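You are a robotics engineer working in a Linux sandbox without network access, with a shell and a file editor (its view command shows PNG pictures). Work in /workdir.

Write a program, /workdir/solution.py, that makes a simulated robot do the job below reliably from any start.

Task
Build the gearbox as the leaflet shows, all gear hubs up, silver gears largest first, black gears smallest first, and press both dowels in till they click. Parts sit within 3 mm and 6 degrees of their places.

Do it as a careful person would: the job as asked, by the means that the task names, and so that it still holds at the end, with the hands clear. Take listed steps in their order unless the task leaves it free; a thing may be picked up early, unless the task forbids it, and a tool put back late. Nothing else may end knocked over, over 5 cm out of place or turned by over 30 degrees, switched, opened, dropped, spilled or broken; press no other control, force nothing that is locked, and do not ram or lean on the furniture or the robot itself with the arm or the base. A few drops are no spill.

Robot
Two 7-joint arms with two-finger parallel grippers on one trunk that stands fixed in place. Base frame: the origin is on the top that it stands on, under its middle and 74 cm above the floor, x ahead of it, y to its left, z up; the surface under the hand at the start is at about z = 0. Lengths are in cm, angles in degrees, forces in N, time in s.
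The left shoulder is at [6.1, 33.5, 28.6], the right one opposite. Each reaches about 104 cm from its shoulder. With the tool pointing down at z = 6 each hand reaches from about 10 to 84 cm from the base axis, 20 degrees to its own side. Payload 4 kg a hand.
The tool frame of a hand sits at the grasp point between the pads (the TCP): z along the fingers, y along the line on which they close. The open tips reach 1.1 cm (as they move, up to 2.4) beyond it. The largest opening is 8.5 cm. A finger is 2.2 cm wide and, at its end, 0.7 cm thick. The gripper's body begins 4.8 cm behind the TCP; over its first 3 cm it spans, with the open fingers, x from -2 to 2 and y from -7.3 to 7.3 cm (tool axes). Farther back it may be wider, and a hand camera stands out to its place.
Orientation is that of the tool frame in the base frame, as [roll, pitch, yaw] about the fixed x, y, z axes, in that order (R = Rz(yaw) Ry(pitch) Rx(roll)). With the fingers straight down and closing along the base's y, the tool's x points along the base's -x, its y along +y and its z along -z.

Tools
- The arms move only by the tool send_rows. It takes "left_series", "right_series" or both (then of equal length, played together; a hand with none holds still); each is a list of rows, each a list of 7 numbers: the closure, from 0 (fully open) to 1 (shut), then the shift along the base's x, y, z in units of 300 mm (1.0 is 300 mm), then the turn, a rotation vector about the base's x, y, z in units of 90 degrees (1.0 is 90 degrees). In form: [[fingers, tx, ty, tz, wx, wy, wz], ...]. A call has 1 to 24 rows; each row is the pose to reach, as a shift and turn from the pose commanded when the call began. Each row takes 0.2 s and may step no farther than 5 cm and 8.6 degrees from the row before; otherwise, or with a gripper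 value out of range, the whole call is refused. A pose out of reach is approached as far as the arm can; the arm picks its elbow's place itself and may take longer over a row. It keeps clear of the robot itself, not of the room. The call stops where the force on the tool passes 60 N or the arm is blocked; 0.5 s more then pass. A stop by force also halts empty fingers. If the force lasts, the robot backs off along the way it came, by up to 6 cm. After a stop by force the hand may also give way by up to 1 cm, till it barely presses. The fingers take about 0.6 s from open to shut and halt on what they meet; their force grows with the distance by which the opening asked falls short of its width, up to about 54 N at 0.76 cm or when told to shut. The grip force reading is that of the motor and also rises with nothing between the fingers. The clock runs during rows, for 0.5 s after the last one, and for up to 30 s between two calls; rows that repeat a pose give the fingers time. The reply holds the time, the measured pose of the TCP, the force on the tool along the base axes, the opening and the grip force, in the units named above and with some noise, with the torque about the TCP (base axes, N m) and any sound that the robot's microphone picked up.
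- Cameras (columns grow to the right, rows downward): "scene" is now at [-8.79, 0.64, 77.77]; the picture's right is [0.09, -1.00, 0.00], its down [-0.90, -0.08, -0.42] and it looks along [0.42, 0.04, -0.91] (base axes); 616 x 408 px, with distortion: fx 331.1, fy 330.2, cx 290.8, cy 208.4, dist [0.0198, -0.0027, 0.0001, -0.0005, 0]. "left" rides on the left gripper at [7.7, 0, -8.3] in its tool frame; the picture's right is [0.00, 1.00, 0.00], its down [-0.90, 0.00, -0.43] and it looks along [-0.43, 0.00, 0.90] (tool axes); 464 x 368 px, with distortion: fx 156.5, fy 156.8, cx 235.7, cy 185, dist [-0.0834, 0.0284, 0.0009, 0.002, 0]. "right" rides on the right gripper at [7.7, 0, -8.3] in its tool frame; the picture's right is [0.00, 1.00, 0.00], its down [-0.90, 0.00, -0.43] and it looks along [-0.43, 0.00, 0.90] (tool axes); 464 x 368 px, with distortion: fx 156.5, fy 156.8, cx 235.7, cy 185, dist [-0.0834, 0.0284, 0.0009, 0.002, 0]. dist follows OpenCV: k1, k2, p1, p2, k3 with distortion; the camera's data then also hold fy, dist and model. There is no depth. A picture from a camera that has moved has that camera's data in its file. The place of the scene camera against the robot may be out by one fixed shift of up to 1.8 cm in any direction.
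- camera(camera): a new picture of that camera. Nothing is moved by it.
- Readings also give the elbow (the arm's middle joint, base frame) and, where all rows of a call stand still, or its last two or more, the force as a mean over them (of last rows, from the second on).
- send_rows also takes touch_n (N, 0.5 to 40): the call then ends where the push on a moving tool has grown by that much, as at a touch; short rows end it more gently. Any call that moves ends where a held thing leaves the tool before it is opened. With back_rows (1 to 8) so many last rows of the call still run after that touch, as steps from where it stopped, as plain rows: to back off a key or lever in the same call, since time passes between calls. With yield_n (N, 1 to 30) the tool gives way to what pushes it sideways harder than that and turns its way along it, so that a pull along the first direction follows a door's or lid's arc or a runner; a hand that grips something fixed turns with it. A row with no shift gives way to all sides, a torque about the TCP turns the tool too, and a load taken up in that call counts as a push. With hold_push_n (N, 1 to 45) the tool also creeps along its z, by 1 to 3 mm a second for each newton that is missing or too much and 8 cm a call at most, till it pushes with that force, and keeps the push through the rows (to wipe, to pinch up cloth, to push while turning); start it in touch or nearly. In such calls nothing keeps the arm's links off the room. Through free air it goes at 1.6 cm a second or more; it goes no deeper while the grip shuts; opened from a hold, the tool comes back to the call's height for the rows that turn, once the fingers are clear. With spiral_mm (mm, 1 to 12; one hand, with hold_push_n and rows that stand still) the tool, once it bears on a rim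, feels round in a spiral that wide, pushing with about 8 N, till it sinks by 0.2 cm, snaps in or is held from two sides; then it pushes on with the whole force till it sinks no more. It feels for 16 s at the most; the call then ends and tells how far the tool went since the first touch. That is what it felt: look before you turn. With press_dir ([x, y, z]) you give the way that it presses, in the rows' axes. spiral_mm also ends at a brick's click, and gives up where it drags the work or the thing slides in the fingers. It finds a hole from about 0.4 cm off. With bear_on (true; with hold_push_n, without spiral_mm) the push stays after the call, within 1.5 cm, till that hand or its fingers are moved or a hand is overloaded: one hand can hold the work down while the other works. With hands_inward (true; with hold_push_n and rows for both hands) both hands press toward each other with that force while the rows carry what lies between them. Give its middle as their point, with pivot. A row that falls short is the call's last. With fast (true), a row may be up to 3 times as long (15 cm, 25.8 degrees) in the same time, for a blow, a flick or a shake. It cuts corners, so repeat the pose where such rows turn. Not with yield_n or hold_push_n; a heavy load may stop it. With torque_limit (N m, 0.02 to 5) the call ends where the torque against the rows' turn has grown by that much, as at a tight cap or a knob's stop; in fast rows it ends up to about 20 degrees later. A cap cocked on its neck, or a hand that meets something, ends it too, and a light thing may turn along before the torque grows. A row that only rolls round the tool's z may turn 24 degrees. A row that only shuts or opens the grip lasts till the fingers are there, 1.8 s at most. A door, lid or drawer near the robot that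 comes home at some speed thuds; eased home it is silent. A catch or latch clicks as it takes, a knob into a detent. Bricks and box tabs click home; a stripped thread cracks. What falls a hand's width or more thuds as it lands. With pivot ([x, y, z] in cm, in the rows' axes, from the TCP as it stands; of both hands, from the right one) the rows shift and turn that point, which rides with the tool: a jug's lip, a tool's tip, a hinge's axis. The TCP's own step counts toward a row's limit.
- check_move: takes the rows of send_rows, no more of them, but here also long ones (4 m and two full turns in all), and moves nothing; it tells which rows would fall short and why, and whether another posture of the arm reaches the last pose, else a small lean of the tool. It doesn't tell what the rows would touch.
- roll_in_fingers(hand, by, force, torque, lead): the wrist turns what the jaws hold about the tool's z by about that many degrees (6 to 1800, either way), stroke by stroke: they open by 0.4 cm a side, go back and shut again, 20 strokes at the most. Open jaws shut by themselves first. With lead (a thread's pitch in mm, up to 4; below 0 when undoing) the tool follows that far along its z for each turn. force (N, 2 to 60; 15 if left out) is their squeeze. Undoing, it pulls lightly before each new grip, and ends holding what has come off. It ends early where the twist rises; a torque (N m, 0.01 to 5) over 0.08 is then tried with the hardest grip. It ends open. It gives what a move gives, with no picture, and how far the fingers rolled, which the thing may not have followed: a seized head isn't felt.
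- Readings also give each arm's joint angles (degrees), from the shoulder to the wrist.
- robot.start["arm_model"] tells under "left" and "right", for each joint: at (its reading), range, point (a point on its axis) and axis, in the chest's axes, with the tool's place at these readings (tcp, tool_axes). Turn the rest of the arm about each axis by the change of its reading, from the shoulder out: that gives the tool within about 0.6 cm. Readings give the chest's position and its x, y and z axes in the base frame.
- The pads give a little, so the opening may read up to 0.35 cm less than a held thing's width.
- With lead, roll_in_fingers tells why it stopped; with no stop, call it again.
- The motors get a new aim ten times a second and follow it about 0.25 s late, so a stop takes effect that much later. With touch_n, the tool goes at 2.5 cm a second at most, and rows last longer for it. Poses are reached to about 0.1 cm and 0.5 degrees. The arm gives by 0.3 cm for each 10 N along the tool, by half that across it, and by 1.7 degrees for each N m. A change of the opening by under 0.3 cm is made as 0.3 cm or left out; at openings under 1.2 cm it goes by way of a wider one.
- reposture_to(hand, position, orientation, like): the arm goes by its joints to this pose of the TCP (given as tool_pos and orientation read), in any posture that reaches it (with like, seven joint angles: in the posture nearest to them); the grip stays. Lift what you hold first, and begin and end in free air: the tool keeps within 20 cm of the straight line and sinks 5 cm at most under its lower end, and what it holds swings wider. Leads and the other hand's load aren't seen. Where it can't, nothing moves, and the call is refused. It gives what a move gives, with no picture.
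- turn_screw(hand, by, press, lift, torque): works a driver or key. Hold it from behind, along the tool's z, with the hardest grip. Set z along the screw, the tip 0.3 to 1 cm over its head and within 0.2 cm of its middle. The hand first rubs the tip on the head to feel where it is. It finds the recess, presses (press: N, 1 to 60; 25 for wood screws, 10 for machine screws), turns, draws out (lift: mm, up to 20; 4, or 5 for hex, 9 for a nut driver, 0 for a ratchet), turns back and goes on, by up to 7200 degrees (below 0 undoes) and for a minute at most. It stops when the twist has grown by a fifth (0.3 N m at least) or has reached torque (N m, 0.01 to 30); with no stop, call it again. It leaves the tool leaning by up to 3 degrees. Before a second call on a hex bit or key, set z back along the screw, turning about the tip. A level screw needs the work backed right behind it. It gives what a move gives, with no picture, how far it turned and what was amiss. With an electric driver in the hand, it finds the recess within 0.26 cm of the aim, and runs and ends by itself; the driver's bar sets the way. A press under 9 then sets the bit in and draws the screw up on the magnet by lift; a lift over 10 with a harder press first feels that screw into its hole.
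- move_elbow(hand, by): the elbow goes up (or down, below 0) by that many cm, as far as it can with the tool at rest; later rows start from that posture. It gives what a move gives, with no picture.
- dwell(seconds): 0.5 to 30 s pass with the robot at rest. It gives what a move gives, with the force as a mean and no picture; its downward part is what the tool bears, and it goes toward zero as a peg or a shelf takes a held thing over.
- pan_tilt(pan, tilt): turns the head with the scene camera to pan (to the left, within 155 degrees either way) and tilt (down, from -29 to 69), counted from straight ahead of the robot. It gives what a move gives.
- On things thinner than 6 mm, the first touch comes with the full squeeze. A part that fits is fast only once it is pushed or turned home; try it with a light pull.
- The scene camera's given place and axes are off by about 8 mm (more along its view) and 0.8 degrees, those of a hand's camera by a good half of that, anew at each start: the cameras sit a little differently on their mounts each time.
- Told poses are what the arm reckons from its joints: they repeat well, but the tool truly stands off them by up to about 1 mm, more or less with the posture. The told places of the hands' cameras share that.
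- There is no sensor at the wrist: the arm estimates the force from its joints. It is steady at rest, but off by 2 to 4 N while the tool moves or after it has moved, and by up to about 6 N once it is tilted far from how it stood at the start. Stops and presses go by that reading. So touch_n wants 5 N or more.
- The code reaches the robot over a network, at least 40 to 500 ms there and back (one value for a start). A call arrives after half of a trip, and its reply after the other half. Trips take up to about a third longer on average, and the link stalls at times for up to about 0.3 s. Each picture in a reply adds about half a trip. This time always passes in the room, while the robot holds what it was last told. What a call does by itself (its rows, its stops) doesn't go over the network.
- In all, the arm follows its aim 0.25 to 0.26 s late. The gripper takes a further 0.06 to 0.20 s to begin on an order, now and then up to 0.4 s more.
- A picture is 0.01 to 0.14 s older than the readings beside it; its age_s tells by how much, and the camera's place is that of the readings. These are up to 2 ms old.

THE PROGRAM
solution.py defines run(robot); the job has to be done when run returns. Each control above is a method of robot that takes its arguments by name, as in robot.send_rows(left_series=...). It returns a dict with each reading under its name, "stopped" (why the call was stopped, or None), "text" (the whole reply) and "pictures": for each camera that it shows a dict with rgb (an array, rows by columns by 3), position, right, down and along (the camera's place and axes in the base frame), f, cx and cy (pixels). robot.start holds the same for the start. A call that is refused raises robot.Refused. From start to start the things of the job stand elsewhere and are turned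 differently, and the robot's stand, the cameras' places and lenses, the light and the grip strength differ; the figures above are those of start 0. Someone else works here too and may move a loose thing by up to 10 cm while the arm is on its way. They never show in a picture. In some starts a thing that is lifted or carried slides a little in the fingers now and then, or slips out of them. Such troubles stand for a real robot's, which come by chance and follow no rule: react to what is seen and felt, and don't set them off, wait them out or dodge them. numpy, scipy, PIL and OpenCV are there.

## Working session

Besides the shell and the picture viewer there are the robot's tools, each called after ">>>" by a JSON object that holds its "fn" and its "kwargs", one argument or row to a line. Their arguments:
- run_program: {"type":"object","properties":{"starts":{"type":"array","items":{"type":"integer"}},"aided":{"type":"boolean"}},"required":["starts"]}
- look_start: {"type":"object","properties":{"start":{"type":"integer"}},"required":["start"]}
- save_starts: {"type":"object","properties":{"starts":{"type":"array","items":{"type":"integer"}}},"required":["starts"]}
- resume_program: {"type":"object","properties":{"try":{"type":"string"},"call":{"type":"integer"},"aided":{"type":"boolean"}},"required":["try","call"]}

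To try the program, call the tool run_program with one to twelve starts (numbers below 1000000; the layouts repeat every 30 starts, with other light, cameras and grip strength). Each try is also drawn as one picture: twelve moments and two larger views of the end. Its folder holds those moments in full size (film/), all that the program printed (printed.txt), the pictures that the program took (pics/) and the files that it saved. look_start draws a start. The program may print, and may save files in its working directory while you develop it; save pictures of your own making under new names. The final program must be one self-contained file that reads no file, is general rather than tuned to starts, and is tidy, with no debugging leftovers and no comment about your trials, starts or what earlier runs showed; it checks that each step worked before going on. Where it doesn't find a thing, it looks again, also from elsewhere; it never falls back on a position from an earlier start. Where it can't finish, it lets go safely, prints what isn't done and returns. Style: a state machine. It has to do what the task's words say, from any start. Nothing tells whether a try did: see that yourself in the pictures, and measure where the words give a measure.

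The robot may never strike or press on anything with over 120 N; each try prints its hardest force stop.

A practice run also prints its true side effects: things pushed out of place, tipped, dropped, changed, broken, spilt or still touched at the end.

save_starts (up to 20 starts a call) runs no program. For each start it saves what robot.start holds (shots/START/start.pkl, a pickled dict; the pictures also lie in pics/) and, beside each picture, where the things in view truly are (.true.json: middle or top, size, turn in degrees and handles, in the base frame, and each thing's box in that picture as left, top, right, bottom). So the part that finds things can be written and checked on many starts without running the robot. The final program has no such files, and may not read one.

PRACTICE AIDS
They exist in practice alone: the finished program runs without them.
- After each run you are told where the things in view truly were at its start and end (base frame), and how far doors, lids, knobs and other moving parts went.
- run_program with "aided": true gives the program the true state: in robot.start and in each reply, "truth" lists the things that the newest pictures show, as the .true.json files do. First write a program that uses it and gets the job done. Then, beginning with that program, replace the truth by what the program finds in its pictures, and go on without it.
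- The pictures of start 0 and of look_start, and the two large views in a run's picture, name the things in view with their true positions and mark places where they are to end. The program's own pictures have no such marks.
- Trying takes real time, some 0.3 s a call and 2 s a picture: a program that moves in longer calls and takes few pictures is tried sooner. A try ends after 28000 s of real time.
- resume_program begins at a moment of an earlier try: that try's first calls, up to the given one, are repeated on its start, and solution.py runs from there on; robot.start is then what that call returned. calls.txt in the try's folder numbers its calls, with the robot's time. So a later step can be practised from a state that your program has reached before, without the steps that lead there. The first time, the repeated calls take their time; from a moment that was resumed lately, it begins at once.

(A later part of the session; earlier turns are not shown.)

```bash
cd /workdir && cat src/c_view.py src/d_arm.py
```

```text
# ---------------------------------------------------------------- pictures

MAT = np.array([0.27, 0.37, 0.29])      # the green mat's colour; every picture is balanced on it
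GLINT = 0.5                             # what is brighter than this is a highlight, and has no edges of its own
MOUNT = np.array([7.7, 0, -8.3])        # about where a hand's camera rides, in the tool's axes


class View:
    """A hand camera's picture, with what is needed to look up points of the room in it."""

    def __init__(self, picture, pose, gap, correction):
        left, _, right = np.linalg.svd(np.array([picture["right"], picture["down"], picture["along"]], float).T)
        self.told = placed(MOUNT, pose), left @ right
        self.focal = np.array([picture["f"], picture["fy"]], float)
        self.middle = np.array([picture["cx"], picture["cy"]], float)
        self.dist = picture["dist"]
        self.pose, self.gap = pose, gap
        self.rgb = cv2.GaussianBlur(np.asarray(picture["rgb"], np.float32) / 255, (0, 0), 0.6)
        self.grey = self.rgb.mean(2)
        green = (np.log(self.rgb + 0.03) @ (-1, 2, -1) > 0.27) & (self.grey > 0.12)
        mat = np.median(self.rgb[green], 0) if green.sum() > 500 else MAT
        self.colour = (self.rgb * MAT / mat).astype(np.float32)
        tone = np.log((self.colour + 0.03) / (MAT + 0.03)).astype(np.float32)
        shade = tone.mean(2) - cv2.blur(cv2.morphologyEx(tone.mean(2), cv2.MORPH_CLOSE, np.ones((21, 21))), (5, 5))
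        self.hue = np.linalg.norm(tone[..., 1:2] - tone[..., ::2], axis=-1) / 0.36
        self.oddness = np.maximum(self.hue, -1.5 * shade - 0.25)
        dulled = self.colour / np.maximum(self.colour.mean(2, keepdims=True) / GLINT, 1)
        self.features = dulled + 2 * (dulled - dulled.mean(2, keepdims=True))
        self.keyed = np.dstack([self.features, 0.8 * np.minimum(self.hue, 0.9)])
        self.correct(correction)

    def correct(self, correction):
        """Moves the camera on its mount by a shift and a turn in its own axes."""
        position, axes = self.told
        self.position, self.axes = position + axes @ correction[:3], axes @ turn(correction[3:])

    def project(self, points):
        local = (np.asarray(points, float) - self.position) @ self.axes
        depth = np.maximum(local[..., 2], 1e-3)
        x, y = np.clip(local[..., 0] / depth, -3, 3), np.clip(local[..., 1] / depth, -3, 3)
        k1, k2, p1, p2, k3 = self.dist
        r2 = x * x + y * y
        radial = 1 + r2 * (k1 + r2 * (k2 + r2 * k3))
        bent = np.stack([x * radial + 2 * p1 * x * y + p2 * (r2 + 2 * x * x),
                         y * radial + 2 * p2 * x * y + p1 * (r2 + 2 * y * y)], -1)
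        return bent * self.focal + self.middle

    def sample(self, image, pixels):
        flat = np.asarray(pixels, np.float32).reshape(-1, 2)
        padded = np.resize(flat, (-(-len(flat) // 256), 256, 2))
        values = cv2.remap(image, padded, None, cv2.INTER_LINEAR, borderMode=cv2.BORDER_REPLICATE)
        return values.reshape(-1, *image.shape[2:])[:len(flat)].reshape(pixels.shape[:-1] + image.shape[2:])

    def in_picture(self, pixels):
        rows, columns = self.grey.shape
        return ((pixels > 3) & (pixels < (columns - 4, rows - 4))).all(-1)

    def beside_hand(self, points):
        """Which points show in the part of the picture that the gripper never covers."""
        pixels = self.project(points)
        x, y = np.moveaxis((pixels - self.middle) / self.focal, -1, 0)
        return self.in_picture(pixels) & (y < 0.1 + 0.45 * np.maximum(np.abs(x) - 0.45 - self.gap / 25, 0))

    def behind_hand(self, points):
        """Which points the gripper hides, or are out of the picture."""
        position, axes = self.pose
        start, eye = (points - position) @ axes, (self.position - position) @ axes
        hidden = ~self.in_picture(self.project(points))
        for corners, half_width in hand_prisms(self.gap):
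            sides = np.roll(corners, -1, 0) - corners
            normals = unit(np.c_[np.zeros(len(sides)), sides[:, 1], -sides[:, 0]])
            limits = (normals[:, 1:] * corners).sum(1)
            normals, limits = np.r_[normals, [[1, 0, 0], [-1, 0, 0]]], np.r_[limits, half_width, half_width] + 0.12
            room, rate = limits - start @ normals.T, (eye - start) @ normals.T
            crossing = room / np.where(np.abs(rate) < 1e-9, 1e-9, rate)
            enters, leaves = np.where(rate < 0, crossing, 0).max(-1), np.where(rate >= 0, crossing, 1).min(-1)
            hidden |= np.maximum(enters, 0) < np.minimum(leaves, 1)
        return hidden

    def cm_per_pixel(self, point):
        return float((point - self.position) @ self.axes[:, 2]) / self.focal[0]


def find_case(view):
    """The case's frame, from the bright rim and the dark rings of its seats, and how well they match."""
    scale, reach = 4, 22
    ground = lattice(np.arange(-5, 75, 1 / scale), np.arange(-50, 50, 1 / scale), [RIM_Z]).reshape(80 * scale, -1, 3)
    image = np.log(view.sample(view.grey, view.project(ground)) + 0.05)
    ridges = np.clip(image - cv2.GaussianBlur(image, (0, 0), 2.5), -0.25, 0.25) * view.beside_hand(ground)
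    best = (-1.0, None)
    for yaw in np.arange(-60, 60, 1.5):
        def cell(points):
            return np.round(((np.array(points) @ rot_z(yaw)[:2, :2].T)[..., ::-1] + reach) * scale * 16).astype(np.int32)
        drawing = np.zeros((2 * reach * scale,) * 2, np.uint8)
        cv2.polylines(drawing, [cell(RIM)], True, 255, 1, cv2.LINE_AA, 4)
        for middle, darker, brighter in MARKS:
            radius = brighter + 0.3 if brighter > darker else (brighter + darker) / 2
            cv2.circle(drawing, cell(middle[:2]).tolist(), round(radius * scale * 16), 255, 1, cv2.LINE_AA, 4)
        drawing = cv2.GaussianBlur(drawing.astype(np.float32), (0, 0), 0.8)
        drawing -= cv2.GaussianBlur(drawing, (0, 0), 2.5)
        match = cv2.matchTemplate(ridges.astype(np.float32), drawing / drawing.clip(0).sum(), cv2.TM_CCORR)
        _, score, _, (column, row) = cv2.minMaxLoc(match)
        if score > best[0]:
            best = score, Frame(at_height(ground[row, column] + reach, 0), yaw)
    return best


def mark_contrast(view, mark, middles):
    """How clearly the picture shows this mark of the case at each of the middles."""
    _, darker, brighter = mark
    step = 0.8 * view.cm_per_pixel(middles[0])
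    rings = np.stack([circle(r) for r in (darker - step, darker + step, brighter + step, max(brighter - step, 0))])
    grey = view.sample(view.grey, view.project(middles[:, None, None] + rings))
    rise = np.concatenate([grey[:, 0] - grey[:, 1], grey[:, 2] - grey[:, 3]], 1)
    return (rise / np.sqrt(np.abs(rise) + 0.02)).mean(1)


def sight_marks(view, case, reach=1.2):
    """Pairs of a mark's place on the case and its pixel, for the marks that the picture shows clearly."""
    marks = [mark for mark in MARKS if view.beside_hand(case.to_base(mark[0] + circle(mark[1]))).all()]
    shifts = lattice(*[np.arange(-reach, reach + 0.01, 0.1)] * 2, [0])
    total = sum(mark_contrast(view, mark, case.to_base(mark[0]) + shifts) for mark in marks)
    sights = []
    for mark in marks:
        middle = case.to_base(mark[0]) + shifts[np.argmax(total)]
        for step in (0.06, 0.012):
            middles = middle + lattice(*[np.arange(-6, 7) * step] * 2, [0])
            contrast = mark_contrast(view, mark, middles)
            middle = middles[np.argmax(contrast)]
        if contrast.max() > 0.1:
            sights.append((mark[0], view.project(middle)))
    return sights


def calibrate(views, case, correction):
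    """Fits the case's frame and the camera's true seat on its mount; also gives the typical miss in pixels."""
    sights = [(view, *map(np.array, zip(*found))) for view in views if len(found := sight_marks(view, case)) > 3]
    if len(sights) < 3:
        return case, correction, math.inf

    def misses(x):
        for view in views:
            view.correct(x[3:])
        frame = Frame(at_height(x, 0), x[2])
        return np.concatenate([(view.project(frame.to_base(places)) - pixels).ravel() for view, places, pixels in sights])

    x = least_squares(lambda x: np.r_[misses(x) / 0.4, x[3:] / 0.5], np.r_[case.origin[:2], case.yaw, correction],
                      loss="soft_l1").x
    return Frame(at_height(x, 0), x[2]), x[3:], float(np.median(np.abs(misses(x))))


def pattern_match(view, part, lines, is_edge, width):
    """How well a pattern (..., line, point, 3) lies on the picture: the colour changes across edges, and only there."""
    pixels = view.project(lines)
    along = unit(np.gradient(pixels, axis=-2))
    step = width * np.stack([along[..., 1], -along[..., 0]], -1)
    image = view.keyed if part.is_lying_shaft else view.features
    change = (view.sample(image, pixels + step) - view.sample(image, pixels - step)).mean(-2)
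    strength = np.linalg.norm(change, axis=-1)
    strength /= strength + 0.25
    clutter = np.maximum(strength[..., ~is_edge] - 0.12, 0).sum(-1) / max((~is_edge).sum(), 4)
    return strength[..., is_edge].mean(-1) - 1.2 * clutter


def fit(part, views, freedoms, hidden=None):
    """The part shifted and turned till its edges lie on those in the pictures, and how well they then match.

    Each freedom is a shift and a turn (six numbers): the most by which the part may be off in that way.
    """
    freedoms, score = np.array(freedoms, float), 0.0
    pixel = min(view.cm_per_pixel(part.middle) for view in views)
    lever = math.hypot(part.kind.length / 2, part.kind.radius)
    spans = (np.linalg.norm(freedoms[:, :3], axis=1) + np.radians(np.linalg.norm(freedoms[:, 3:], axis=1)) * lever) / pixel
    most = {1: 40, 2: 14, 3: 6}.get(len(freedoms), 2)
    while True:
        counts = np.clip(np.ceil(spans), 3 if most > 2 else 2, most)
        moves = lattice(*[np.arange(-n, n + 1) / n for n in counts]) @ freedoms
        rotations, total, count = turn(moves[:, 3:]), 0, 0
        for view in views:
            lines, is_edge = part.pattern(view.position)
            showing = ~(view.behind_hand(lines) | (hidden is not None and hidden(lines, view.position))).any(1)
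            lines, is_edge = lines[showing], is_edge[showing]
            if is_edge.any():
                moved = (lines - part.middle).reshape(-1, 3) @ rotations.transpose(0, 2, 1) + part.middle + moves[:, None, :3]
                width = max(1.0, 0.7 * (spans / counts).max())
                total += is_edge.sum() * pattern_match(view, part, moved.reshape(len(moves), *lines.shape), is_edge, width)
                count += is_edge.sum()
        if count < 5:
            return part, 0.0
        best = np.argmax(total)
        part, score = part.moved(moves[best, :3], rotations[best]), float(total[best] / count)
        if (spans / counts).max() < 0.2:
            return part, score
        shrink = np.minimum(1.3 / counts, 0.6)
        freedoms, spans = freedoms * shrink[:, None], spans * shrink


def slide(direction, by):
    return np.r_[np.array(direction) * by, 0, 0, 0]


def swivel(axis, by):
    return np.r_[0, 0, 0, np.array(axis) * by]


def on_table(by):
    return [slide((1, 0, 0), by), slide((0, 1, 0), by)]


def out_of_place(part, view):
    """Whether the holding hand's picture shows the part clearly off the place where it should be."""
    closing = view.pose[1][:, 1]
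    aside = np.cross(closing, unit(part.middle - view.position))
    swinging = part.kind.form == "shaft"
    near = fit(part, [view], [slide(aside, 0.2)] + [swivel(closing, 1)] * swinging)[1]
    far = fit(part, [view], [slide(aside, 1.2)] + [swivel(closing, 12)] * swinging)[1]
    return far > near + 0.03


def collar_showing(part, view):
    """How clearly something stands out from a shaft's outline where its collar should be; this tells its ends apart."""
    (_, bottom), (radius, top) = part.kind.discs[:2]
    heights = np.array([bottom - 0.6, (bottom + top) / 2, top + 0.6])[:, None] + np.linspace(-0.3, 0.3, 7)
    aside = part.across(view.position - part.middle)[1] * (radius + 0.8) / 2
    points = np.stack([part.at(heights[..., None]) + side * aside for side in (-1, 1)], 1)
    below, on, above = view.sample(view.keyed, view.project(points))
    contrast = np.minimum(np.linalg.norm(on - below, axis=-1), np.linalg.norm(on - above, axis=-1))
    return float((np.minimum(contrast, 0.4) * ~view.behind_hand(points).any(0)).mean(0).max())


def gauge(part, view):
    """A held shaft's true place, from the holding hand's picture while its foot touches the table."""
    closing = view.pose[1][:, 1]
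    along = np.cross(UP, closing)
    return fit(part.moved(-UP * part.foot[2]), [view], [slide(along, 1.5), swivel(closing, 14)])[0]
# ---------------------------------------------------------------- arms

# Points of a hand, and how far each has to stay from the upright bases of the arms.
KEEP_OFF = [((0, 0, 0), 9.0), ((0, 0, -9), 14.0), ((7, 0, -13), 14.0), ((0, 0, -30), 18.0)]


class Mishap(Exception):
    """A step did not go as planned."""


class Dropped(Mishap):
    """The part has left the fingers."""


class Arm:
    """One arm with its gripper and camera. A pose is a pair of the grasp point and the tool's axes."""

    def __init__(self, robot, side):
        self.robot, self.side = robot, side
        self.sign = 1 if side == "left" else -1
        self.shoulder = np.array([6.1, 33.4 * self.sign, 28.6])
        self.correction = np.zeros(6)
        self.other = self.case = None
        self.closure = 0.0
        self.loaded = False
        self.read(robot.start)
        self.aim = self.pose

    def read(self, reply):
        def value(name):
            return reply[f"{self.side}_{name}"]
        self.position = np.array(value("tool_pos"), float)
        self.axes = Rotation.from_euler("xyz", value("orientation"), degrees=True).as_matrix()
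        self.pose = self.position, self.axes
        self.force = np.array(value("ft_force"), float)
        self.gap = value("finger_gap")
        self.angles = value("joint angles")
        self.text = reply.get("text") or ""

    def look(self):
        return View(self.robot.camera(camera=self.side)["pictures"][self.side], self.pose, self.gap, self.correction)

    def joints(self, pose):
        """The joint angles for a pose with the elbow on top, or None where it is out of reach."""
        upper, fore = 42.1, 31.4
        wrist = pose[0] - 30.95 * pose[1][:, 2] - self.shoulder
        bend = (wrist @ wrist - upper ** 2 - fore ** 2) / (2 * upper * fore)
        if abs(bend) > 1:
            return None
        elbow = math.acos(bend)
        lift = (math.atan2(math.hypot(wrist[0], wrist[1]), wrist[2])
                - math.atan2(fore * math.sin(elbow), upper + fore * bend))
        hand = (rot_z(heading(wrist)) @ rot_y(math.degrees(lift + elbow))).T @ pose[1] @ rot_z(180)
        return np.array([-self.sign * heading(wrist), math.degrees(lift), 0, math.degrees(elbow),
                         self.sign * heading(hand[:, 2]), math.degrees(math.acos(np.clip(hand[2, 2], -1, 1))),
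                         self.sign * heading((-hand[2, 0], hand[2, 1]))])

    def strain(self, pose):
        """How near a pose is to the joints' ends or to a shoulder: 0 at ease, 1 or more out of bounds."""
        angles = self.joints(pose)
        if angles is None:
            return math.inf
        nearness = max(room / apart(placed(np.array(point), pose), arm.shoulder)
                       for point, room in KEEP_OFF for arm in (self, self.other))
        return max(abs(angles[0]) / 150, abs(angles[3] - 84) / 57, abs(angles[4]) / 130, abs(angles[5] - 64) / 46,
                   abs(angles[6]) / 145, nearness)

    def effort(self, *poses):
        """A cost for the most strained of the poses."""
        strain = max(map(self.strain, poses))
        return math.inf if strain >= 1 else 45 * max(strain - 0.78, 0) ** 2 + 0.5 * strain

    def trespass(self, point):
        """A cost for working on the other arm's side of the table."""
        return 0.05 * max(-self.sign * point[1], 0)

    def follow(self, path, hold=1, **options):
        """Goes through the poses; True where a touch or a search ended the move."""
        path = list(path) + [path[-1]] * hold
        while path:
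            (position, axes), rows, last, rest = self.aim, [], np.zeros(6), list(path)
            while rest and len(rows) < 24 and np.linalg.norm(last[3:]) < 150:
                row = np.r_[rest[0][0] - position, Rotation.from_matrix(rest[0][1] @ axes.T).as_rotvec(degrees=True)]
                steps = math.ceil(max(np.linalg.norm(row[:3] - last[:3]) / 4.5, np.linalg.norm(row[3:] - last[3:]) / 8.4))
                if steps > 1:
                    row = last + (row - last) / steps
                else:
                    rest.pop(0)
                rows.append([self.closure, *map(float, row[:3] / 30), *map(float, row[3:] / 90)])
                last = row
            self.aim = position + last[:3], turn(last[3:]) @ axes
            reply = self.robot.send_rows(**{f"{self.side}_series": rows}, **options)
            if self.take_in(reply, feeling=bool(options)):
                return True
            if not reply["stopped"]:
                path = rest
        return False

    def take_in(self, reply, feeling):
        """Reads the reply to a move and raises what went wrong in it; True where it has ended the move."""
        self.read(reply)
        stopped, short = reply["stopped"], "out of reach" in self.text
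        if short or stopped and "row's line" not in self.text:
            self.other.read(reply)
            self.aim, self.other.aim = self.pose, self.other.pose
        if self.loaded and (self.gap < 0.5 or "left the tool" in self.text):
            self.loaded = False
            raise Dropped("it slipped out of the fingers")
        if "left the tool" in self.text:
            return False    # empty fingers have come off something that they had wedged on
        if short or stopped and (not feeling or "its limit" in stopped):
            raise Mishap(f"the {self.side} arm stopped short: {stopped or 'out of reach'}")
        return bool(stopped)

    def go(self, pose, hold=1):
        self.follow([pose], hold)

    def shift(self, by, hold=1):
        self.go((self.aim[0] + by, self.aim[1]), hold)

    def rise_to(self, z):
        self.shift(UP * max(z - self.aim[0][2], 0))

    def settle(self, path):
        """Goes through poses to rest at the last one, in free air; a miss there means that the aim was misjudged."""
        self.follow(path, hold=3)
        if np.linalg.norm(self.position - self.aim[0]) > 0.17:
            self.aim = self.position, self.aim[1]
            self.follow(path[-1:], hold=3)

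    def feel(self, goal, touch):
        """Goes straight to a position; True where a touch of that force ended the move."""
        start, axes = self.aim
        if not self.follow([(goal, axes)], hold=2, touch_n=touch):
            return False
        way = unit(goal - start)
        self.aim = start + way * ((self.position - start) @ way), axes
        return True

    def feel_down(self, z, touch):
        return self.feel(at_height(self.aim[0], z), touch)

    def feel_round(self):
        """Searches in a spiral till what it holds sinks in."""
        self.follow([self.aim], hold=3, hold_push_n=10, spiral_mm=5, press_dir=[0, 0, -1])
        self.aim = self.pose

    def grip(self, gap):
        """Sets the opening; 0 is the hardest grip."""
        self.loaded = False
        self.closure = float(np.clip(1 - gap / WIDEST, 0, 1))
        self.go(self.aim, hold=2)

    def polar(self, pose):
        """A pose as its bearing and distance from the shoulder, its height, and the hand's turn, lean and roll there."""
        position, axes = pose
        bearing, yaw = heading(position - self.shoulder), heading((axes[1, 1], -axes[0, 1]))
        roll = math.degrees(math.asin(axes[2, 1]))
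        along = rot_x(-roll) @ rot_z(-yaw) @ axes[:, 2]
        return np.array([bearing, apart(position, self.shoulder), position[2], wrap(yaw - bearing + 180),
                         heading((-along[2], along[0])), roll])

    def arc(self, start, end, bulge=0.0, haste=0.0, fineness=1):
        """Poses from one to another that swing round the shoulder, so that the wrist never winds up.

        The way bulges outward by so much, and with haste the hand takes on its new lean earlier.
        """
        a, b = self.polar(start), self.polar(end)
        d = b - a
        length = np.linalg.norm([math.radians(d[0]) * max(a[1], b[1]), abs(d[1]) + 2 * abs(bulge), d[2]])
        shares = np.linspace(0, 1, fineness * math.ceil(max(1, length / 3.5, math.hypot(d[0] + d[3], d[4], d[5]) / 7.5)) + 1)
        steps = a + np.outer(shares, d) + np.outer(np.sin(np.pi * shares), (0, bulge, 0, 0, haste * d[4], 0))
        return [(at_height(self.shoulder + rot_z(bearing)[:, 0] * distance, z), facing(twist + bearing - 180, lean, roll))
                for bearing, distance, z, twist, lean, roll in steps]

    def reposture(self, pose):
        """Goes to a pose by the joints and puts the elbow on top."""
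        orientation = Rotation.from_matrix(pose[1]).as_euler("xyz", degrees=True)
        self.read(self.robot.reposture_to(hand=self.side, position=pose[0].tolist(), orientation=orientation.tolist(),
                                          like=self.joints(pose).tolist()))
        self.aim = self.pose

    def raise_elbow(self):
        if abs(self.angles[2]) > 35:
            self.read(self.robot.move_elbow(hand=self.side, by=20))

    def station(self, x, y, z, yaw, lean=0):
        """A pose given for the left arm, mirrored for the right one."""
        return np.array([x, y * self.sign, z], float), facing(yaw * self.sign, lean)
```

```bash
cd /workdir && cat src/e_room.py
```

```text
# ---------------------------------------------------------------- the table

CELL, CORNER = 0.2, np.array([-12.0, -80.0])
GRID = lattice(CORNER[0] + CELL * np.arange(480), CORNER[1] + CELL * np.arange(800), [0]).reshape(480, 800, 3)
TALL = 27.0
# Brightness, red over green and green over blue (as logarithms, balanced on the mat), and how much these vary.
TINTS = {"silver": ((-0.7, 0.0, 0.07), (0.45, 0.06, 0.08)), "black": ((-1.65, -0.03, 0.05), (0.55, 0.07, 0.12)),
         "brass": ((-1.1, 0.25, 0.75), (0.4, 0.12, 0.2)), "orange": ((-0.95, 0.45, 0.24), (0.35, 0.16, 0.15))}
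# The side of an upright shaft mirrors the table, which shifts its tint by so much.
MIRRORING = {"silver": (-0.7, 0.05, 0.19), "black": (-0.45, -0.05, 0.05), "brass": (-0.75, -0.05, 0.28)}


def cells(points):
    index = np.round((points[..., :2] - CORNER) / CELL).astype(int)
    return np.clip(index[..., 0], 0, GRID.shape[0] - 1), np.clip(index[..., 1], 0, GRID.shape[1] - 1)


def footprint(frame, outline):
    corners = frame.to_base([(x, y, 0) for x, y, *_ in outline])
    drawn = np.round((corners[:, :2] - CORNER)[:, ::-1] / CELL * 16).astype(np.int32)
    return cv2.fillPoly(np.zeros(GRID.shape[:2], np.uint8), [drawn], 1, shift=4)


def disc(radius):
    reach = np.arange(-round(radius / CELL), round(radius / CELL) + 1) * CELL
    return (np.hypot(*np.meshgrid(reach, reach)) < radius + CELL / 2).astype(np.uint8)


def rectangle(length, width):
    return [(x * length / 2, y * width / 2) for x, y in ((-1, -1), (1, -1), (1, 1), (-1, 1))]


def section(views, z, images=None):
    """For each cell at this height, the least that any picture shows there: of unlikeness to the mat, or of the images."""
    least = np.full(GRID.shape[:2], 9, np.float32)
    for view, image in zip(views, images or [view.oddness for view in views]):
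        near = np.linalg.norm(GRID + UP * z - view.position, axis=-1) < 48
        points = GRID[near] + UP * z
        values = view.sample(image, view.project(points))
        least[near] = np.minimum(least[near], np.where(view.beside_hand(points), values, 9))
    return least


def changes(views, earlier):
    """The cells at the height of the case over which something has come since the earlier pictures."""
    pairs = [(view, old) for view in views for old in earlier
             if np.linalg.norm(view.position - old.position) < 0.3 and np.abs(view.axes - old.axes).max() < 0.01]
    images = []
    for view, old in pairs:
        new, before = (np.log(each.colour + 0.05) for each in (view, old))
        beyond = np.maximum(new - cv2.dilate(before, np.ones((3, 3))), cv2.erode(before, np.ones((3, 3))) - new)
        images.append(cv2.dilate(cv2.blur(beyond.max(2), (3, 3)), np.ones((5, 5))))
    return np.any([section([view for view, _ in pairs], z, images) > 0.08 for z in (3.5, 4.5, 5.5, 6.5)], 0)


def find_rack(views):
    """The wooden rack's frame, or None."""
    solid = cv2.resize((section(views, RACK_SIZE[2]) > 0.4).astype(np.float32), None, fx=0.5, fy=0.5,
                       interpolation=cv2.INTER_AREA)
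    around = lattice(*[np.arange(-32, 33) * 2 * CELL] * 2, [0]).reshape(65, 65, 3)
    best = (0.6, None)
    for yaw in range(0, 180, 2):
        outside = (np.abs(around @ rot_z(yaw))[..., :2] - np.array(RACK_SIZE[:2]) / 2).max(-1)
        inner, outer = (-1.2 < outside) & (outside < 0), (0 < outside) & (outside < 1.2)
        match = cv2.matchTemplate(solid, (inner / inner.sum() - outer / outer.sum()).astype(np.float32), cv2.TM_CCORR)
        _, score, _, (column, row) = cv2.minMaxLoc(match)
        if score > best[0]:
            best = score, Frame(GRID[2 * (row + 32), 2 * (column + 32)] + (CELL / 2, CELL / 2, 0), yaw)
    return best[1]


def face_points(part, eye):
    """Points on the part at which the eye sees its own colour."""
    kind = part.kind
    if kind.form == "shaft" or kind.form == "dowel" and abs(part.axis[2]) < 0.8:
        return np.array([part.at(height) for height in np.linspace(0.2, 0.95, 12) * kind.length])
    radii = (0.48,) if kind.is_rod else (0.95, max(kind.radius - 0.5, 1.1))
    face = np.concatenate([circle(radius, kind.discs[0][1] * ((eye - part.middle) @ part.axis > 0)) for radius in radii])
    return part.foot + face @ np.array([*part.across(UP), part.axis])


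def tone(part, view, shifts=np.zeros(3)):
    """The logarithm of the colour that a picture shows at the part's place, or at each of some shifted places."""
    points = face_points(part, view.position - shifts.reshape(-1, 3).mean(0)) + shifts[..., None, :]
    return np.log(np.median(view.sample(view.colour, view.project(points)), -2) + 0.02)


def off_tone(part, tones):
    """How far tones are from that of the part's kind; 0 where they may well be that."""
    due, spread = TINTS[part.kind.colour]
    off = tones @ np.array([(1 / 3, 1, 0), (1 / 3, -1, 1), (1 / 3, 0, -1)]) - due
    if part.kind.form == "shaft":
        off -= np.array(MIRRORING[part.kind.colour]) * part.axis[2] ** 2
    return np.linalg.norm(np.maximum(np.abs(off) - spread, 0) / (0.6, 0.15, 0.15), axis=-1)


def off_colour(part, views):
    return float(off_tone(part, np.median([tone(part, view) for view in views], 0)))


def mat_showing(part, views):
    """The share of the part's place at which some picture shows the bare mat."""
    points = face_points(part, part.middle + 50 * UP)
    return float(np.any([(view.sample(view.oddness, view.project(points)) < 0.27) & ~view.behind_hand(points)
                         for view in views], 0).mean())


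def freedoms_of(part, by, propped=False):
    """The ways in which a part at rest may be off its guessed place; one that is propped up may also be aslant."""
    on_end, angle = abs(part.axis[2]) > 0.97, 40 / part.kind.length + 2
    if propped:
        return on_table(by / 2) + [slide(UP, 0.4)] + [swivel(axis, min(angle, 15)) for axis in part.across(UP)]
    return on_table(by) + ([] if on_end else [swivel(UP, angle)])


def nearest_views(views, part, floor, count):
    """The nearest of the pictures that show all of a part, and of those first the ones with nothing in front of it."""
    points = np.array([part.at(share * part.kind.length) for share in (0.1, 0.5, 0.9)])
    showing = [view for view in views if view.beside_hand(points).all()]
    return sorted(showing, key=lambda view: np.linalg.norm(view.position - part.middle)
                  + 15 * floor.hides(points, view.position).sum())[:count]


def attitudes(kind, aslant):
    """The axes that a part can have when it rests level, or when it leans on something."""
    step = min(math.degrees(0.4 / max(kind.length / 2, kind.radius)), 15) * (1 + aslant)
    tilts = np.arange(step, 180 - step / 2, step) if aslant else [0, 180] + [90 - kind.lying_slope] * kind.is_rod
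    axes = [(rot_z(yaw) @ rot_y(tilt))[:, 2] for tilt in tilts
            for yaw in np.linspace(0, 360, 1 + round(360 / step * math.sin(math.radians(tilt))), endpoint=False)]
    return [axis for axis in axes if not kind.is_even or axis @ (0, 1e-3, 1) >= 0]


def oddity(part):
    """A cost for an attitude in which a part is seldom found."""
    return 0.15 * (part.kind.form == "dowel" or part.kind.length > 8) * part.axis[2] ** 2


class Room:
    """What stands where on the table, as a survey has shown it and as the work has changed it since."""

    def __init__(self, views, case, fitted):
        self.views, self.case, self.fitted = views, case, fitted
        self.rack = find_rack(views)
        low, middle, self.high = ((section(views, z) > 0.27).astype(np.uint8) for z in (1.0, 1.9, 8.0))
        self.solid = low | middle
        self.built = self.fixed = self.known_heights()
        self.loose = []

    def known_heights(self):
        """The heights of the case, the rack and the robot's own stand."""
        case, rim = self.case, footprint(self.case, RIM)
        layers = [(footprint(case, PLATE), PLATE_Z), (rim, SEAT_Z), (cv2.morphologyEx(rim, cv2.MORPH_GRADIENT, disc(0.25)), RIM_Z),
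                  (rim & (np.abs(case.to_local(GRID)[..., 1] - 7.2) < 0.3), RIM_Z)]
        layers += [(footprint(case, circle(0.68) + (*middle, 0)), z) for places, z in ((BOLTS, 1.4), (LUGS, RIM_Z))
                   for middle in places]
        layers += [(footprint(case, circle(1.04) + (*PLACES[name], 0)), BOSS_Z) for name in ("near boss", "far boss")]
        layers += [(footprint(Frame(np.array([6.0, y, 0]), 0), circle(4.8)), TALL) for y in (-33, 33)]
        layers.append((footprint(Frame(np.array([-3.0, 0, 0]), 0), rectangle(14, 7)), TALL))
        if self.rack:
            layers.append((footprint(self.rack, rectangle(*RACK_SIZE[:2])), RACK_SIZE[2]))
        heights = np.max([mask * z for mask, z in layers], 0).astype(np.float32)
        for hole in self.holes():
            heights[footprint(Frame(hole, 0), circle(0.9)) > 0] = hole[2]
        return heights

    def holes(self):
        """The bottoms of the rack's holes."""
        return [self.rack.to_base((x, 0, 0.7)) for x in (-8, -3, 3, 8) if self.rack]

    def unexplained(self, margin=0.4):
        """The cells that are neither mat, case, rack nor a known part: of bulky things, of tall ones near them, and all."""
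        known = self.heights(floor=self.built).bare
        rest = self.solid & ~cv2.dilate(((known > 0) & (known < TALL)).astype(np.uint8), disc(margin))
        bulky = cv2.morphologyEx(rest, cv2.MORPH_OPEN, np.ones((25, 25), np.uint8))
        tall = cv2.morphologyEx(rest & self.high, cv2.MORPH_OPEN, disc(1.2)) & cv2.dilate(bulky, disc(7))
        return cv2.dilate(bulky, disc(0.4)), cv2.dilate(tall, disc(1.0)), cv2.morphologyEx(rest, cv2.MORPH_OPEN, np.ones((2, 2), np.uint8))

    def map_bulk(self):
        """Adds the bulky things to the fixed heights; beyond the case, the leaflet leans back and the rest is tall."""
        behind_arms = (GRID[..., 0] < 14) & (np.abs(GRID[..., 1]) > 15)
        bulky, local = np.any(self.unexplained()[:2], 0) & ~behind_arms, self.case.to_local(GRID)
        beyond = bulky & (local[..., 0] > 10) & (np.abs(local[..., 1]) < 58)
        leaflet = beyond & beyond[GRID[:, 0, 0] < self.case.origin[0] + 30].any(0) & (np.abs(local[..., 1] - 4) < 32)
        heights = np.where(beyond, TALL, 4.0 * bulky)
        heights[leaflet] = np.minimum(1.8 * CELL * np.cumsum(leaflet, 0), TALL)[leaflet]
        self.fixed = np.maximum(heights, self.built).astype(np.float32)

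    def pare_bulk(self):
        """Takes back some of the margin around the bulky things."""
        self.fixed = np.maximum(cv2.erode(self.fixed, disc(0.4)), self.built)

    def ring_guesses(self, kinds):
        """For each round thing on the mat, the ways in which a kind could be lying there and how ill its size fits."""
        bulky, _, rest = self.unexplained()
        rest = cv2.morphologyEx(rest & ~bulky, cv2.MORPH_CLOSE, disc(0.2))
        for outline in cv2.findContours(rest, cv2.RETR_EXTERNAL, cv2.CHAIN_APPROX_SIMPLE)[0]:
            cv2.fillPoly(rest, [outline], 1)
        while True:
            _, radius, _, (column, row) = cv2.minMaxLoc(cv2.distanceTransform(rest, cv2.DIST_L2, 0) * CELL)
            if radius < 1.15:
                return
            cv2.circle(rest, (column, row), round((radius + 0.35) / CELL), 0, -1)
            yield [(standing(kind, GRID[row, column]), 0.3 * max(abs(radius - 0.1 - kind.radius) - 0.1, 0))
                   for kind in kinds if abs(kind.radius - radius) < 0.8]

    def rod_guesses(self, kinds):
        """The same for the other small things on the mat, and for the rack's holes."""
        bulky, tall, rest = self.unexplained()
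        count, labels = cv2.connectedComponents(cv2.morphologyEx(rest & ~bulky & ~tall, cv2.MORPH_CLOSE, disc(0.2)))
        for points in (GRID[labels == label] for label in range(1, count)):
            if len(points) * CELL ** 2 < 0.4:
                continue
            along = np.linalg.svd(points - points.mean(0), full_matrices=False)[2][0]
            reach = (points - points.mean(0)) @ along
            middle, length = points.mean(0) + along * (reach.min() + reach.max()) / 2, np.ptp(reach)
            turns = {"shaft": (0, 180), "dowel": (0, 30, 60, 90, 120, 150)}
            yield ([(lying(kind, middle, heading(along) + by), 0.02 * abs(kind.length - length))
                    for kind in kinds if abs(kind.length - length) < 2.2 for by in turns[kind.form]]
                   + [(standing(kind, middle), 0.06 * (kind.form == "dowel") + 0.2 * (kind.length > 8)) for kind in kinds if length < 3.2])
        for hole in self.holes():
            yield [(standing(kind, hole), 0.0) for kind in kinds if kind.form == "shaft"]

    def judge(self, guess, floor, propped=False):
        """The guess fitted to the pictures, and how badly it matches them."""
        views = nearest_views(self.views, guess, floor, 5)
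        if not views:
            return guess, math.inf
        part, score = fit(guess, views[:3], freedoms_of(guess, 0.8, propped), floor.hides)
        if propped:
            part, score = fit(part, views[:4], freedoms_of(part, 0.8, propped), floor.hides)
        views = nearest_views(self.views, part, floor, 5) or views
        score *= min(sum(not floor.hides(part.middle, view.position) for view in views) / 2.3, 1)
        if part.is_lying_shaft:
            score += 0.6 * np.mean([collar_showing(part, view) for view in views[:3]]) - 0.1
        return part, 0.22 * off_colour(part, views[:3]) + 0.4 * mat_showing(part, views) + 0.6 * floor.sunk(part) - score

    def assign(self, kinds, guessing, distrusted):
        """Decides which of the things seen is which part."""
        things, floor = [], self.heights(floor=self.built)
        for guesses in guessing({replace(kind, place="") for kind in kinds}):
            best = {}
            for guess, misfit in guesses:
                part, cost = self.judge(guess, floor)
                cost += any(other.kind.name == part.kind.name and apart(other.middle, part.middle) < 1 for other in distrusted)
                if cost + misfit < best.get(part.kind.name, (None, 0.0))[1]:
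                    best[part.kind.name] = part, cost + misfit
            things += [best] * bool(best)
        likeliest = [min(thing.values(), key=lambda option: option[1]) for thing in things]
        things = [thing for thing, (part, cost) in zip(things, likeliest) if not any(
            less < cost and apart(part.middle, rival.middle) < rival.kind.radius + 0.3 for rival, less in likeliest)]
        costs = np.array([[thing.get(kind.name, (None, 0.0))[1] for thing in things] + [0.0] for kind in kinds])
        self.loose += [replace(things[j][kinds[i].name][0], kind=kinds[i])
                       for i, j in zip(*linear_sum_assignment(costs)) if costs[i, j] < -0.2]

    def find_parts(self, kinds, distrusted=()):
        for rods, guessing in ((False, self.ring_guesses), (True, self.rod_guesses)):
            if group := [kind for kind in kinds if kind.is_rod == rods]:
                self.assign(group, guessing, distrusted)
        self.map_bulk()

    def doubts(self, kind, floor, earlier):
        """For each cell, how unlikely it is to hide a part that does not show as a thing by itself."""
        bulky, tall, rest = self.unexplained(margin=0.2)
        odd = cv2.morphologyEx(rest & ~bulky & ~tall, cv2.MORPH_OPEN, np.ones((2, 2), np.uint8))
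        places = [(cv2.dilate(odd, disc(max(kind.length / 3, kind.radius))), 0.0), (self.built == np.float32(PLATE_Z), 0.0),
                  (tall & ~bulky, 0.1), ((floor.bare > 0) & (floor.bare < 3), 0.15)]
        if earlier:
            changed = cv2.dilate((changes(self.views, earlier) & (self.built > 3)).astype(np.uint8), disc(kind.radius - 0.4))
            places += [(changed & (floor.bare == self.built), 0.0), (changed, 0.1)]
        doubts = np.min([np.where(mask, doubt, math.inf) for mask, doubt in places], 0)
        doubts[(cv2.erode(self.solid, disc(0.2)) == 0) | (np.abs(GRID[..., :2] - (30, 0)) > (36, 64)).any(-1)] = math.inf
        return doubts

    def scan(self, kind, aslant, floor, doubts, highest):
        """The part laid in every way on whatever is at the likely cells, with how ill it matches the pictures there."""
        every = 1 if kind.form == "dowel" and not aslant else 2
        spots = GRID[::every, ::every][doubts[::every, ::every] < math.inf]
        patches = np.floor(spots / 7) @ (100, 1, 0)
        for here in (spots[patches == patch] for patch in np.unique(patches)):
            views = [view for view in self.views if view.beside_hand(here.mean(0) + UP * 2)]
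            views = sorted(views, key=lambda view: np.linalg.norm(view.position - here.mean(0)))[:10]
            for axis in attitudes(kind, aslant):
                shape = Part(kind, -axis * kind.length / 2, axis)
                skin = shape.skin(0.6) * (0.8, 0.8, 1)
                under = cells(here[:, None] + skin)
                middles = here + UP * (floor.bare[under] - skin[:, 2]).max(1, keepdims=True)
                middles = middles[(self.solid[under].mean(1) > 0.6) & (middles[:, 2] + skin[:, 2].min() < highest)
                                  & (np.ptp(floor.bare[under], axis=1) >= 0.3 * aslant)]
                total, count = np.zeros((2, len(middles)))
                for view in views:
                    showing = (count < 3) & view.beside_hand(middles) & ~floor.hides(middles - UP * 0.3, view.position)
                    if showing.any():
                        lines, is_edge = shape.pattern(view.position - middles[showing].mean(0))
                        total[showing] += (pattern_match(view, shape, lines[:, 1::2] + middles[showing, None, None], is_edge, 0.5 + every / 2)
                                           - 0.22 * off_tone(shape, tone(shape, view, middles[showing])))
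                        count += showing
                costs = doubts[cells(middles)] + oddity(shape) - total / (count + 0.3)
                yield from ((costs[i], shape.moved(middles[i])) for i in np.argsort(costs)[:8])

    def suspects(self, kind, earlier=()):
        """Where a part may be that rests on or against something else; with earlier pictures, also in the case."""
        floor = self.heights(floor=self.built)
        doubts = self.doubts(kind, floor, earlier)
        for aslant in (False, True):
            guesses, judged = [], []
            for _, guess in sorted(self.scan(kind, aslant, floor, doubts, 15 if earlier else 3), key=lambda option: option[0]):
                if len(guesses) < 20 and all(np.linalg.norm(guess.middle - other.middle) > 0.6 for other in guesses):
                    guesses.append(guess)
                    part, cost = self.judge(guess, floor, floor.props(guess))
                    judged.append((cost + doubts[cells(guess.middle)] + oddity(guess), part))
            judged.sort(key=lambda option: option[0])
            distinct = [part for i, (cost, part) in enumerate(judged)
                        if cost < -0.15 and all(apart(part.middle, better.middle) > 1.5 for _, better in judged[:i])]
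            yield from distinct[:3]

    def examine(self, guess, views):
        """A suspected part fitted to new, close pictures, and how badly it matches them."""
        self.views = self.views + views
        floor = self.heights(floor=self.built)
        ways = [guess] + [guess.flipped()] * (guess.kind.form == "gear" or guess.is_lying_shaft)
        judged = [(*self.judge(floor.settled(way), floor), 0.0) for way in ways]
        judged += [(*self.judge(way, floor, propped=True), 0.04 if floor.props(guess) else 0.15) for way in ways]
        return min(judged, key=lambda option: option[1] + option[2])[:2]

    def add(self, part):
        self.loose.append(part)
        self.map_bulk()

    def part(self, kind):
        return next((part for part in self.loose if part.kind == kind), None)

    def uppermost(self, part):
        """The part itself, or the one that lies on it."""
        return next((other for other in self.loose if other.middle[2] > part.middle[2] + 0.7 and other.skin()[:, 2].min() > 0.5
                     and apart(other.middle, part.middle) < part.kind.radius + 0.3), part)

    def confirm(self, part, view):
        """The part's exact place in a close picture, or None where it is not there."""
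        floor = self.heights(without=[part.kind], floor=self.built)
        if floor.hides(part.middle, view.position) or view.behind_hand(part.middle):
            return part
        near, far = (fit(part, [view], freedoms_of(part, by), floor.hides) for by in (0.35, 1.0))
        seen, score = far if far[1] > near[1] + 0.04 else near
        if score - 0.1 * off_colour(seen, [view]) - 0.1 * mat_showing(seen, [view]) > 0.15:
            return seen

    def free_spots(self):
        """Places all over the table with the most room around them."""
        room = self.heights().room(0.1)
        places, spots = lattice(range(18, 50, 2), range(-48, 49, 2), [0]), []
        for place in places[np.argsort(-np.minimum(room[cells(places)], 9) + 0.02 * np.abs(places[:, 1]))]:
            if len(spots) < 18 and (len(spots) < 8 or room[cells(place)] > 4.5) and all(apart(place, spot) > 5 for spot in spots):
                spots.append(place)
        return spots

    def seat(self, kind, case=None):
        """The part in its place in the case."""
        return Part(kind, (case or self.case).to_base((*PLACES[kind.place], kind.seated)), UP)

    def heights(self, without=(), also=np.zeros((0, 3)), floor=None):
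        """The heights of all things but the kinds named, and of some more points."""
        heights = (self.fixed if floor is None else floor).copy()
        np.maximum.at(heights, cells(also), also[:, 2])
        for part in self.loose + [self.seat(kind) for kind in self.fitted]:
            if part.kind not in without:
                skin = part.skin(0.18)
                np.maximum.at(heights, cells(skin), skin[:, 2])
        return Heights(heights)


class Heights:
    """How high things stand at each place, and so whether a hand is clear of them."""
    MARGINS = (0.2, 0.4, 0.8, 1.6)

    def __init__(self, heights):
        self.bare = heights
        self.grown = [cv2.dilate(heights, disc(margin)) for margin in self.MARGINS]

    def gaps(self, points, level):
        """How far each point could go straight down and still keep that level's margin."""
        below = self.grown[level][cells(points)]
        return points[..., 2] - below - (below > 0) * self.MARGINS[level] * 0.4

    def headroom(self, points, level=0):
        return float(self.gaps(points, level).min())

    def room(self, z):
        """For each cell, how far it is from anything that reaches this height."""
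        return cv2.distanceTransform((self.bare < z).astype(np.uint8), cv2.DIST_L2, 5) * CELL

    def hides(self, points, eye):
        """Which points something stands in front of."""
        ray = points[..., None, :] + unit(eye - points)[..., None, :] * np.arange(0.6, 9, 0.4)[:, None]
        return (self.bare[cells(ray)] > ray[..., 2]).any(-1)

    def props(self, part):
        """Whether a part is aslant, or what it rests on is uneven."""
        skin = part.skin(0.4)
        under = self.bare[cells(skin)]
        return 0.15 < abs(part.axis[2]) < 0.99 or np.ptp(np.where(under < skin[:, 2].max(), under, under.min())) > 0.3

    def settled(self, part):
        """The part resting level on whatever is under it."""
        skin = at_rest(part).skin(0.4)
        under = self.bare[cells(skin[skin[:, 2] < 0.1])]
        return at_rest(part).moved(UP * under[under <= max(under.min(), part.middle[2] - 0.1)].max())

    def sunk(self, part):
        """The share of a part that would be inside other things."""
        skin = part.skin(0.4)
        return float((self.bare[cells(skin)] > skin[:, 2] + 0.3).mean())

    def tightness(self, points):
        """0 with ample room, more the closer the points come to anything, and infinite where they touch."""
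        crowded = [(self.gaps(points, level) < 0).sum() for level in range(4)]
        return math.inf if crowded[0] else float(np.sqrt(crowded[1:]) @ (0.6, 0.2, 0.05))
```

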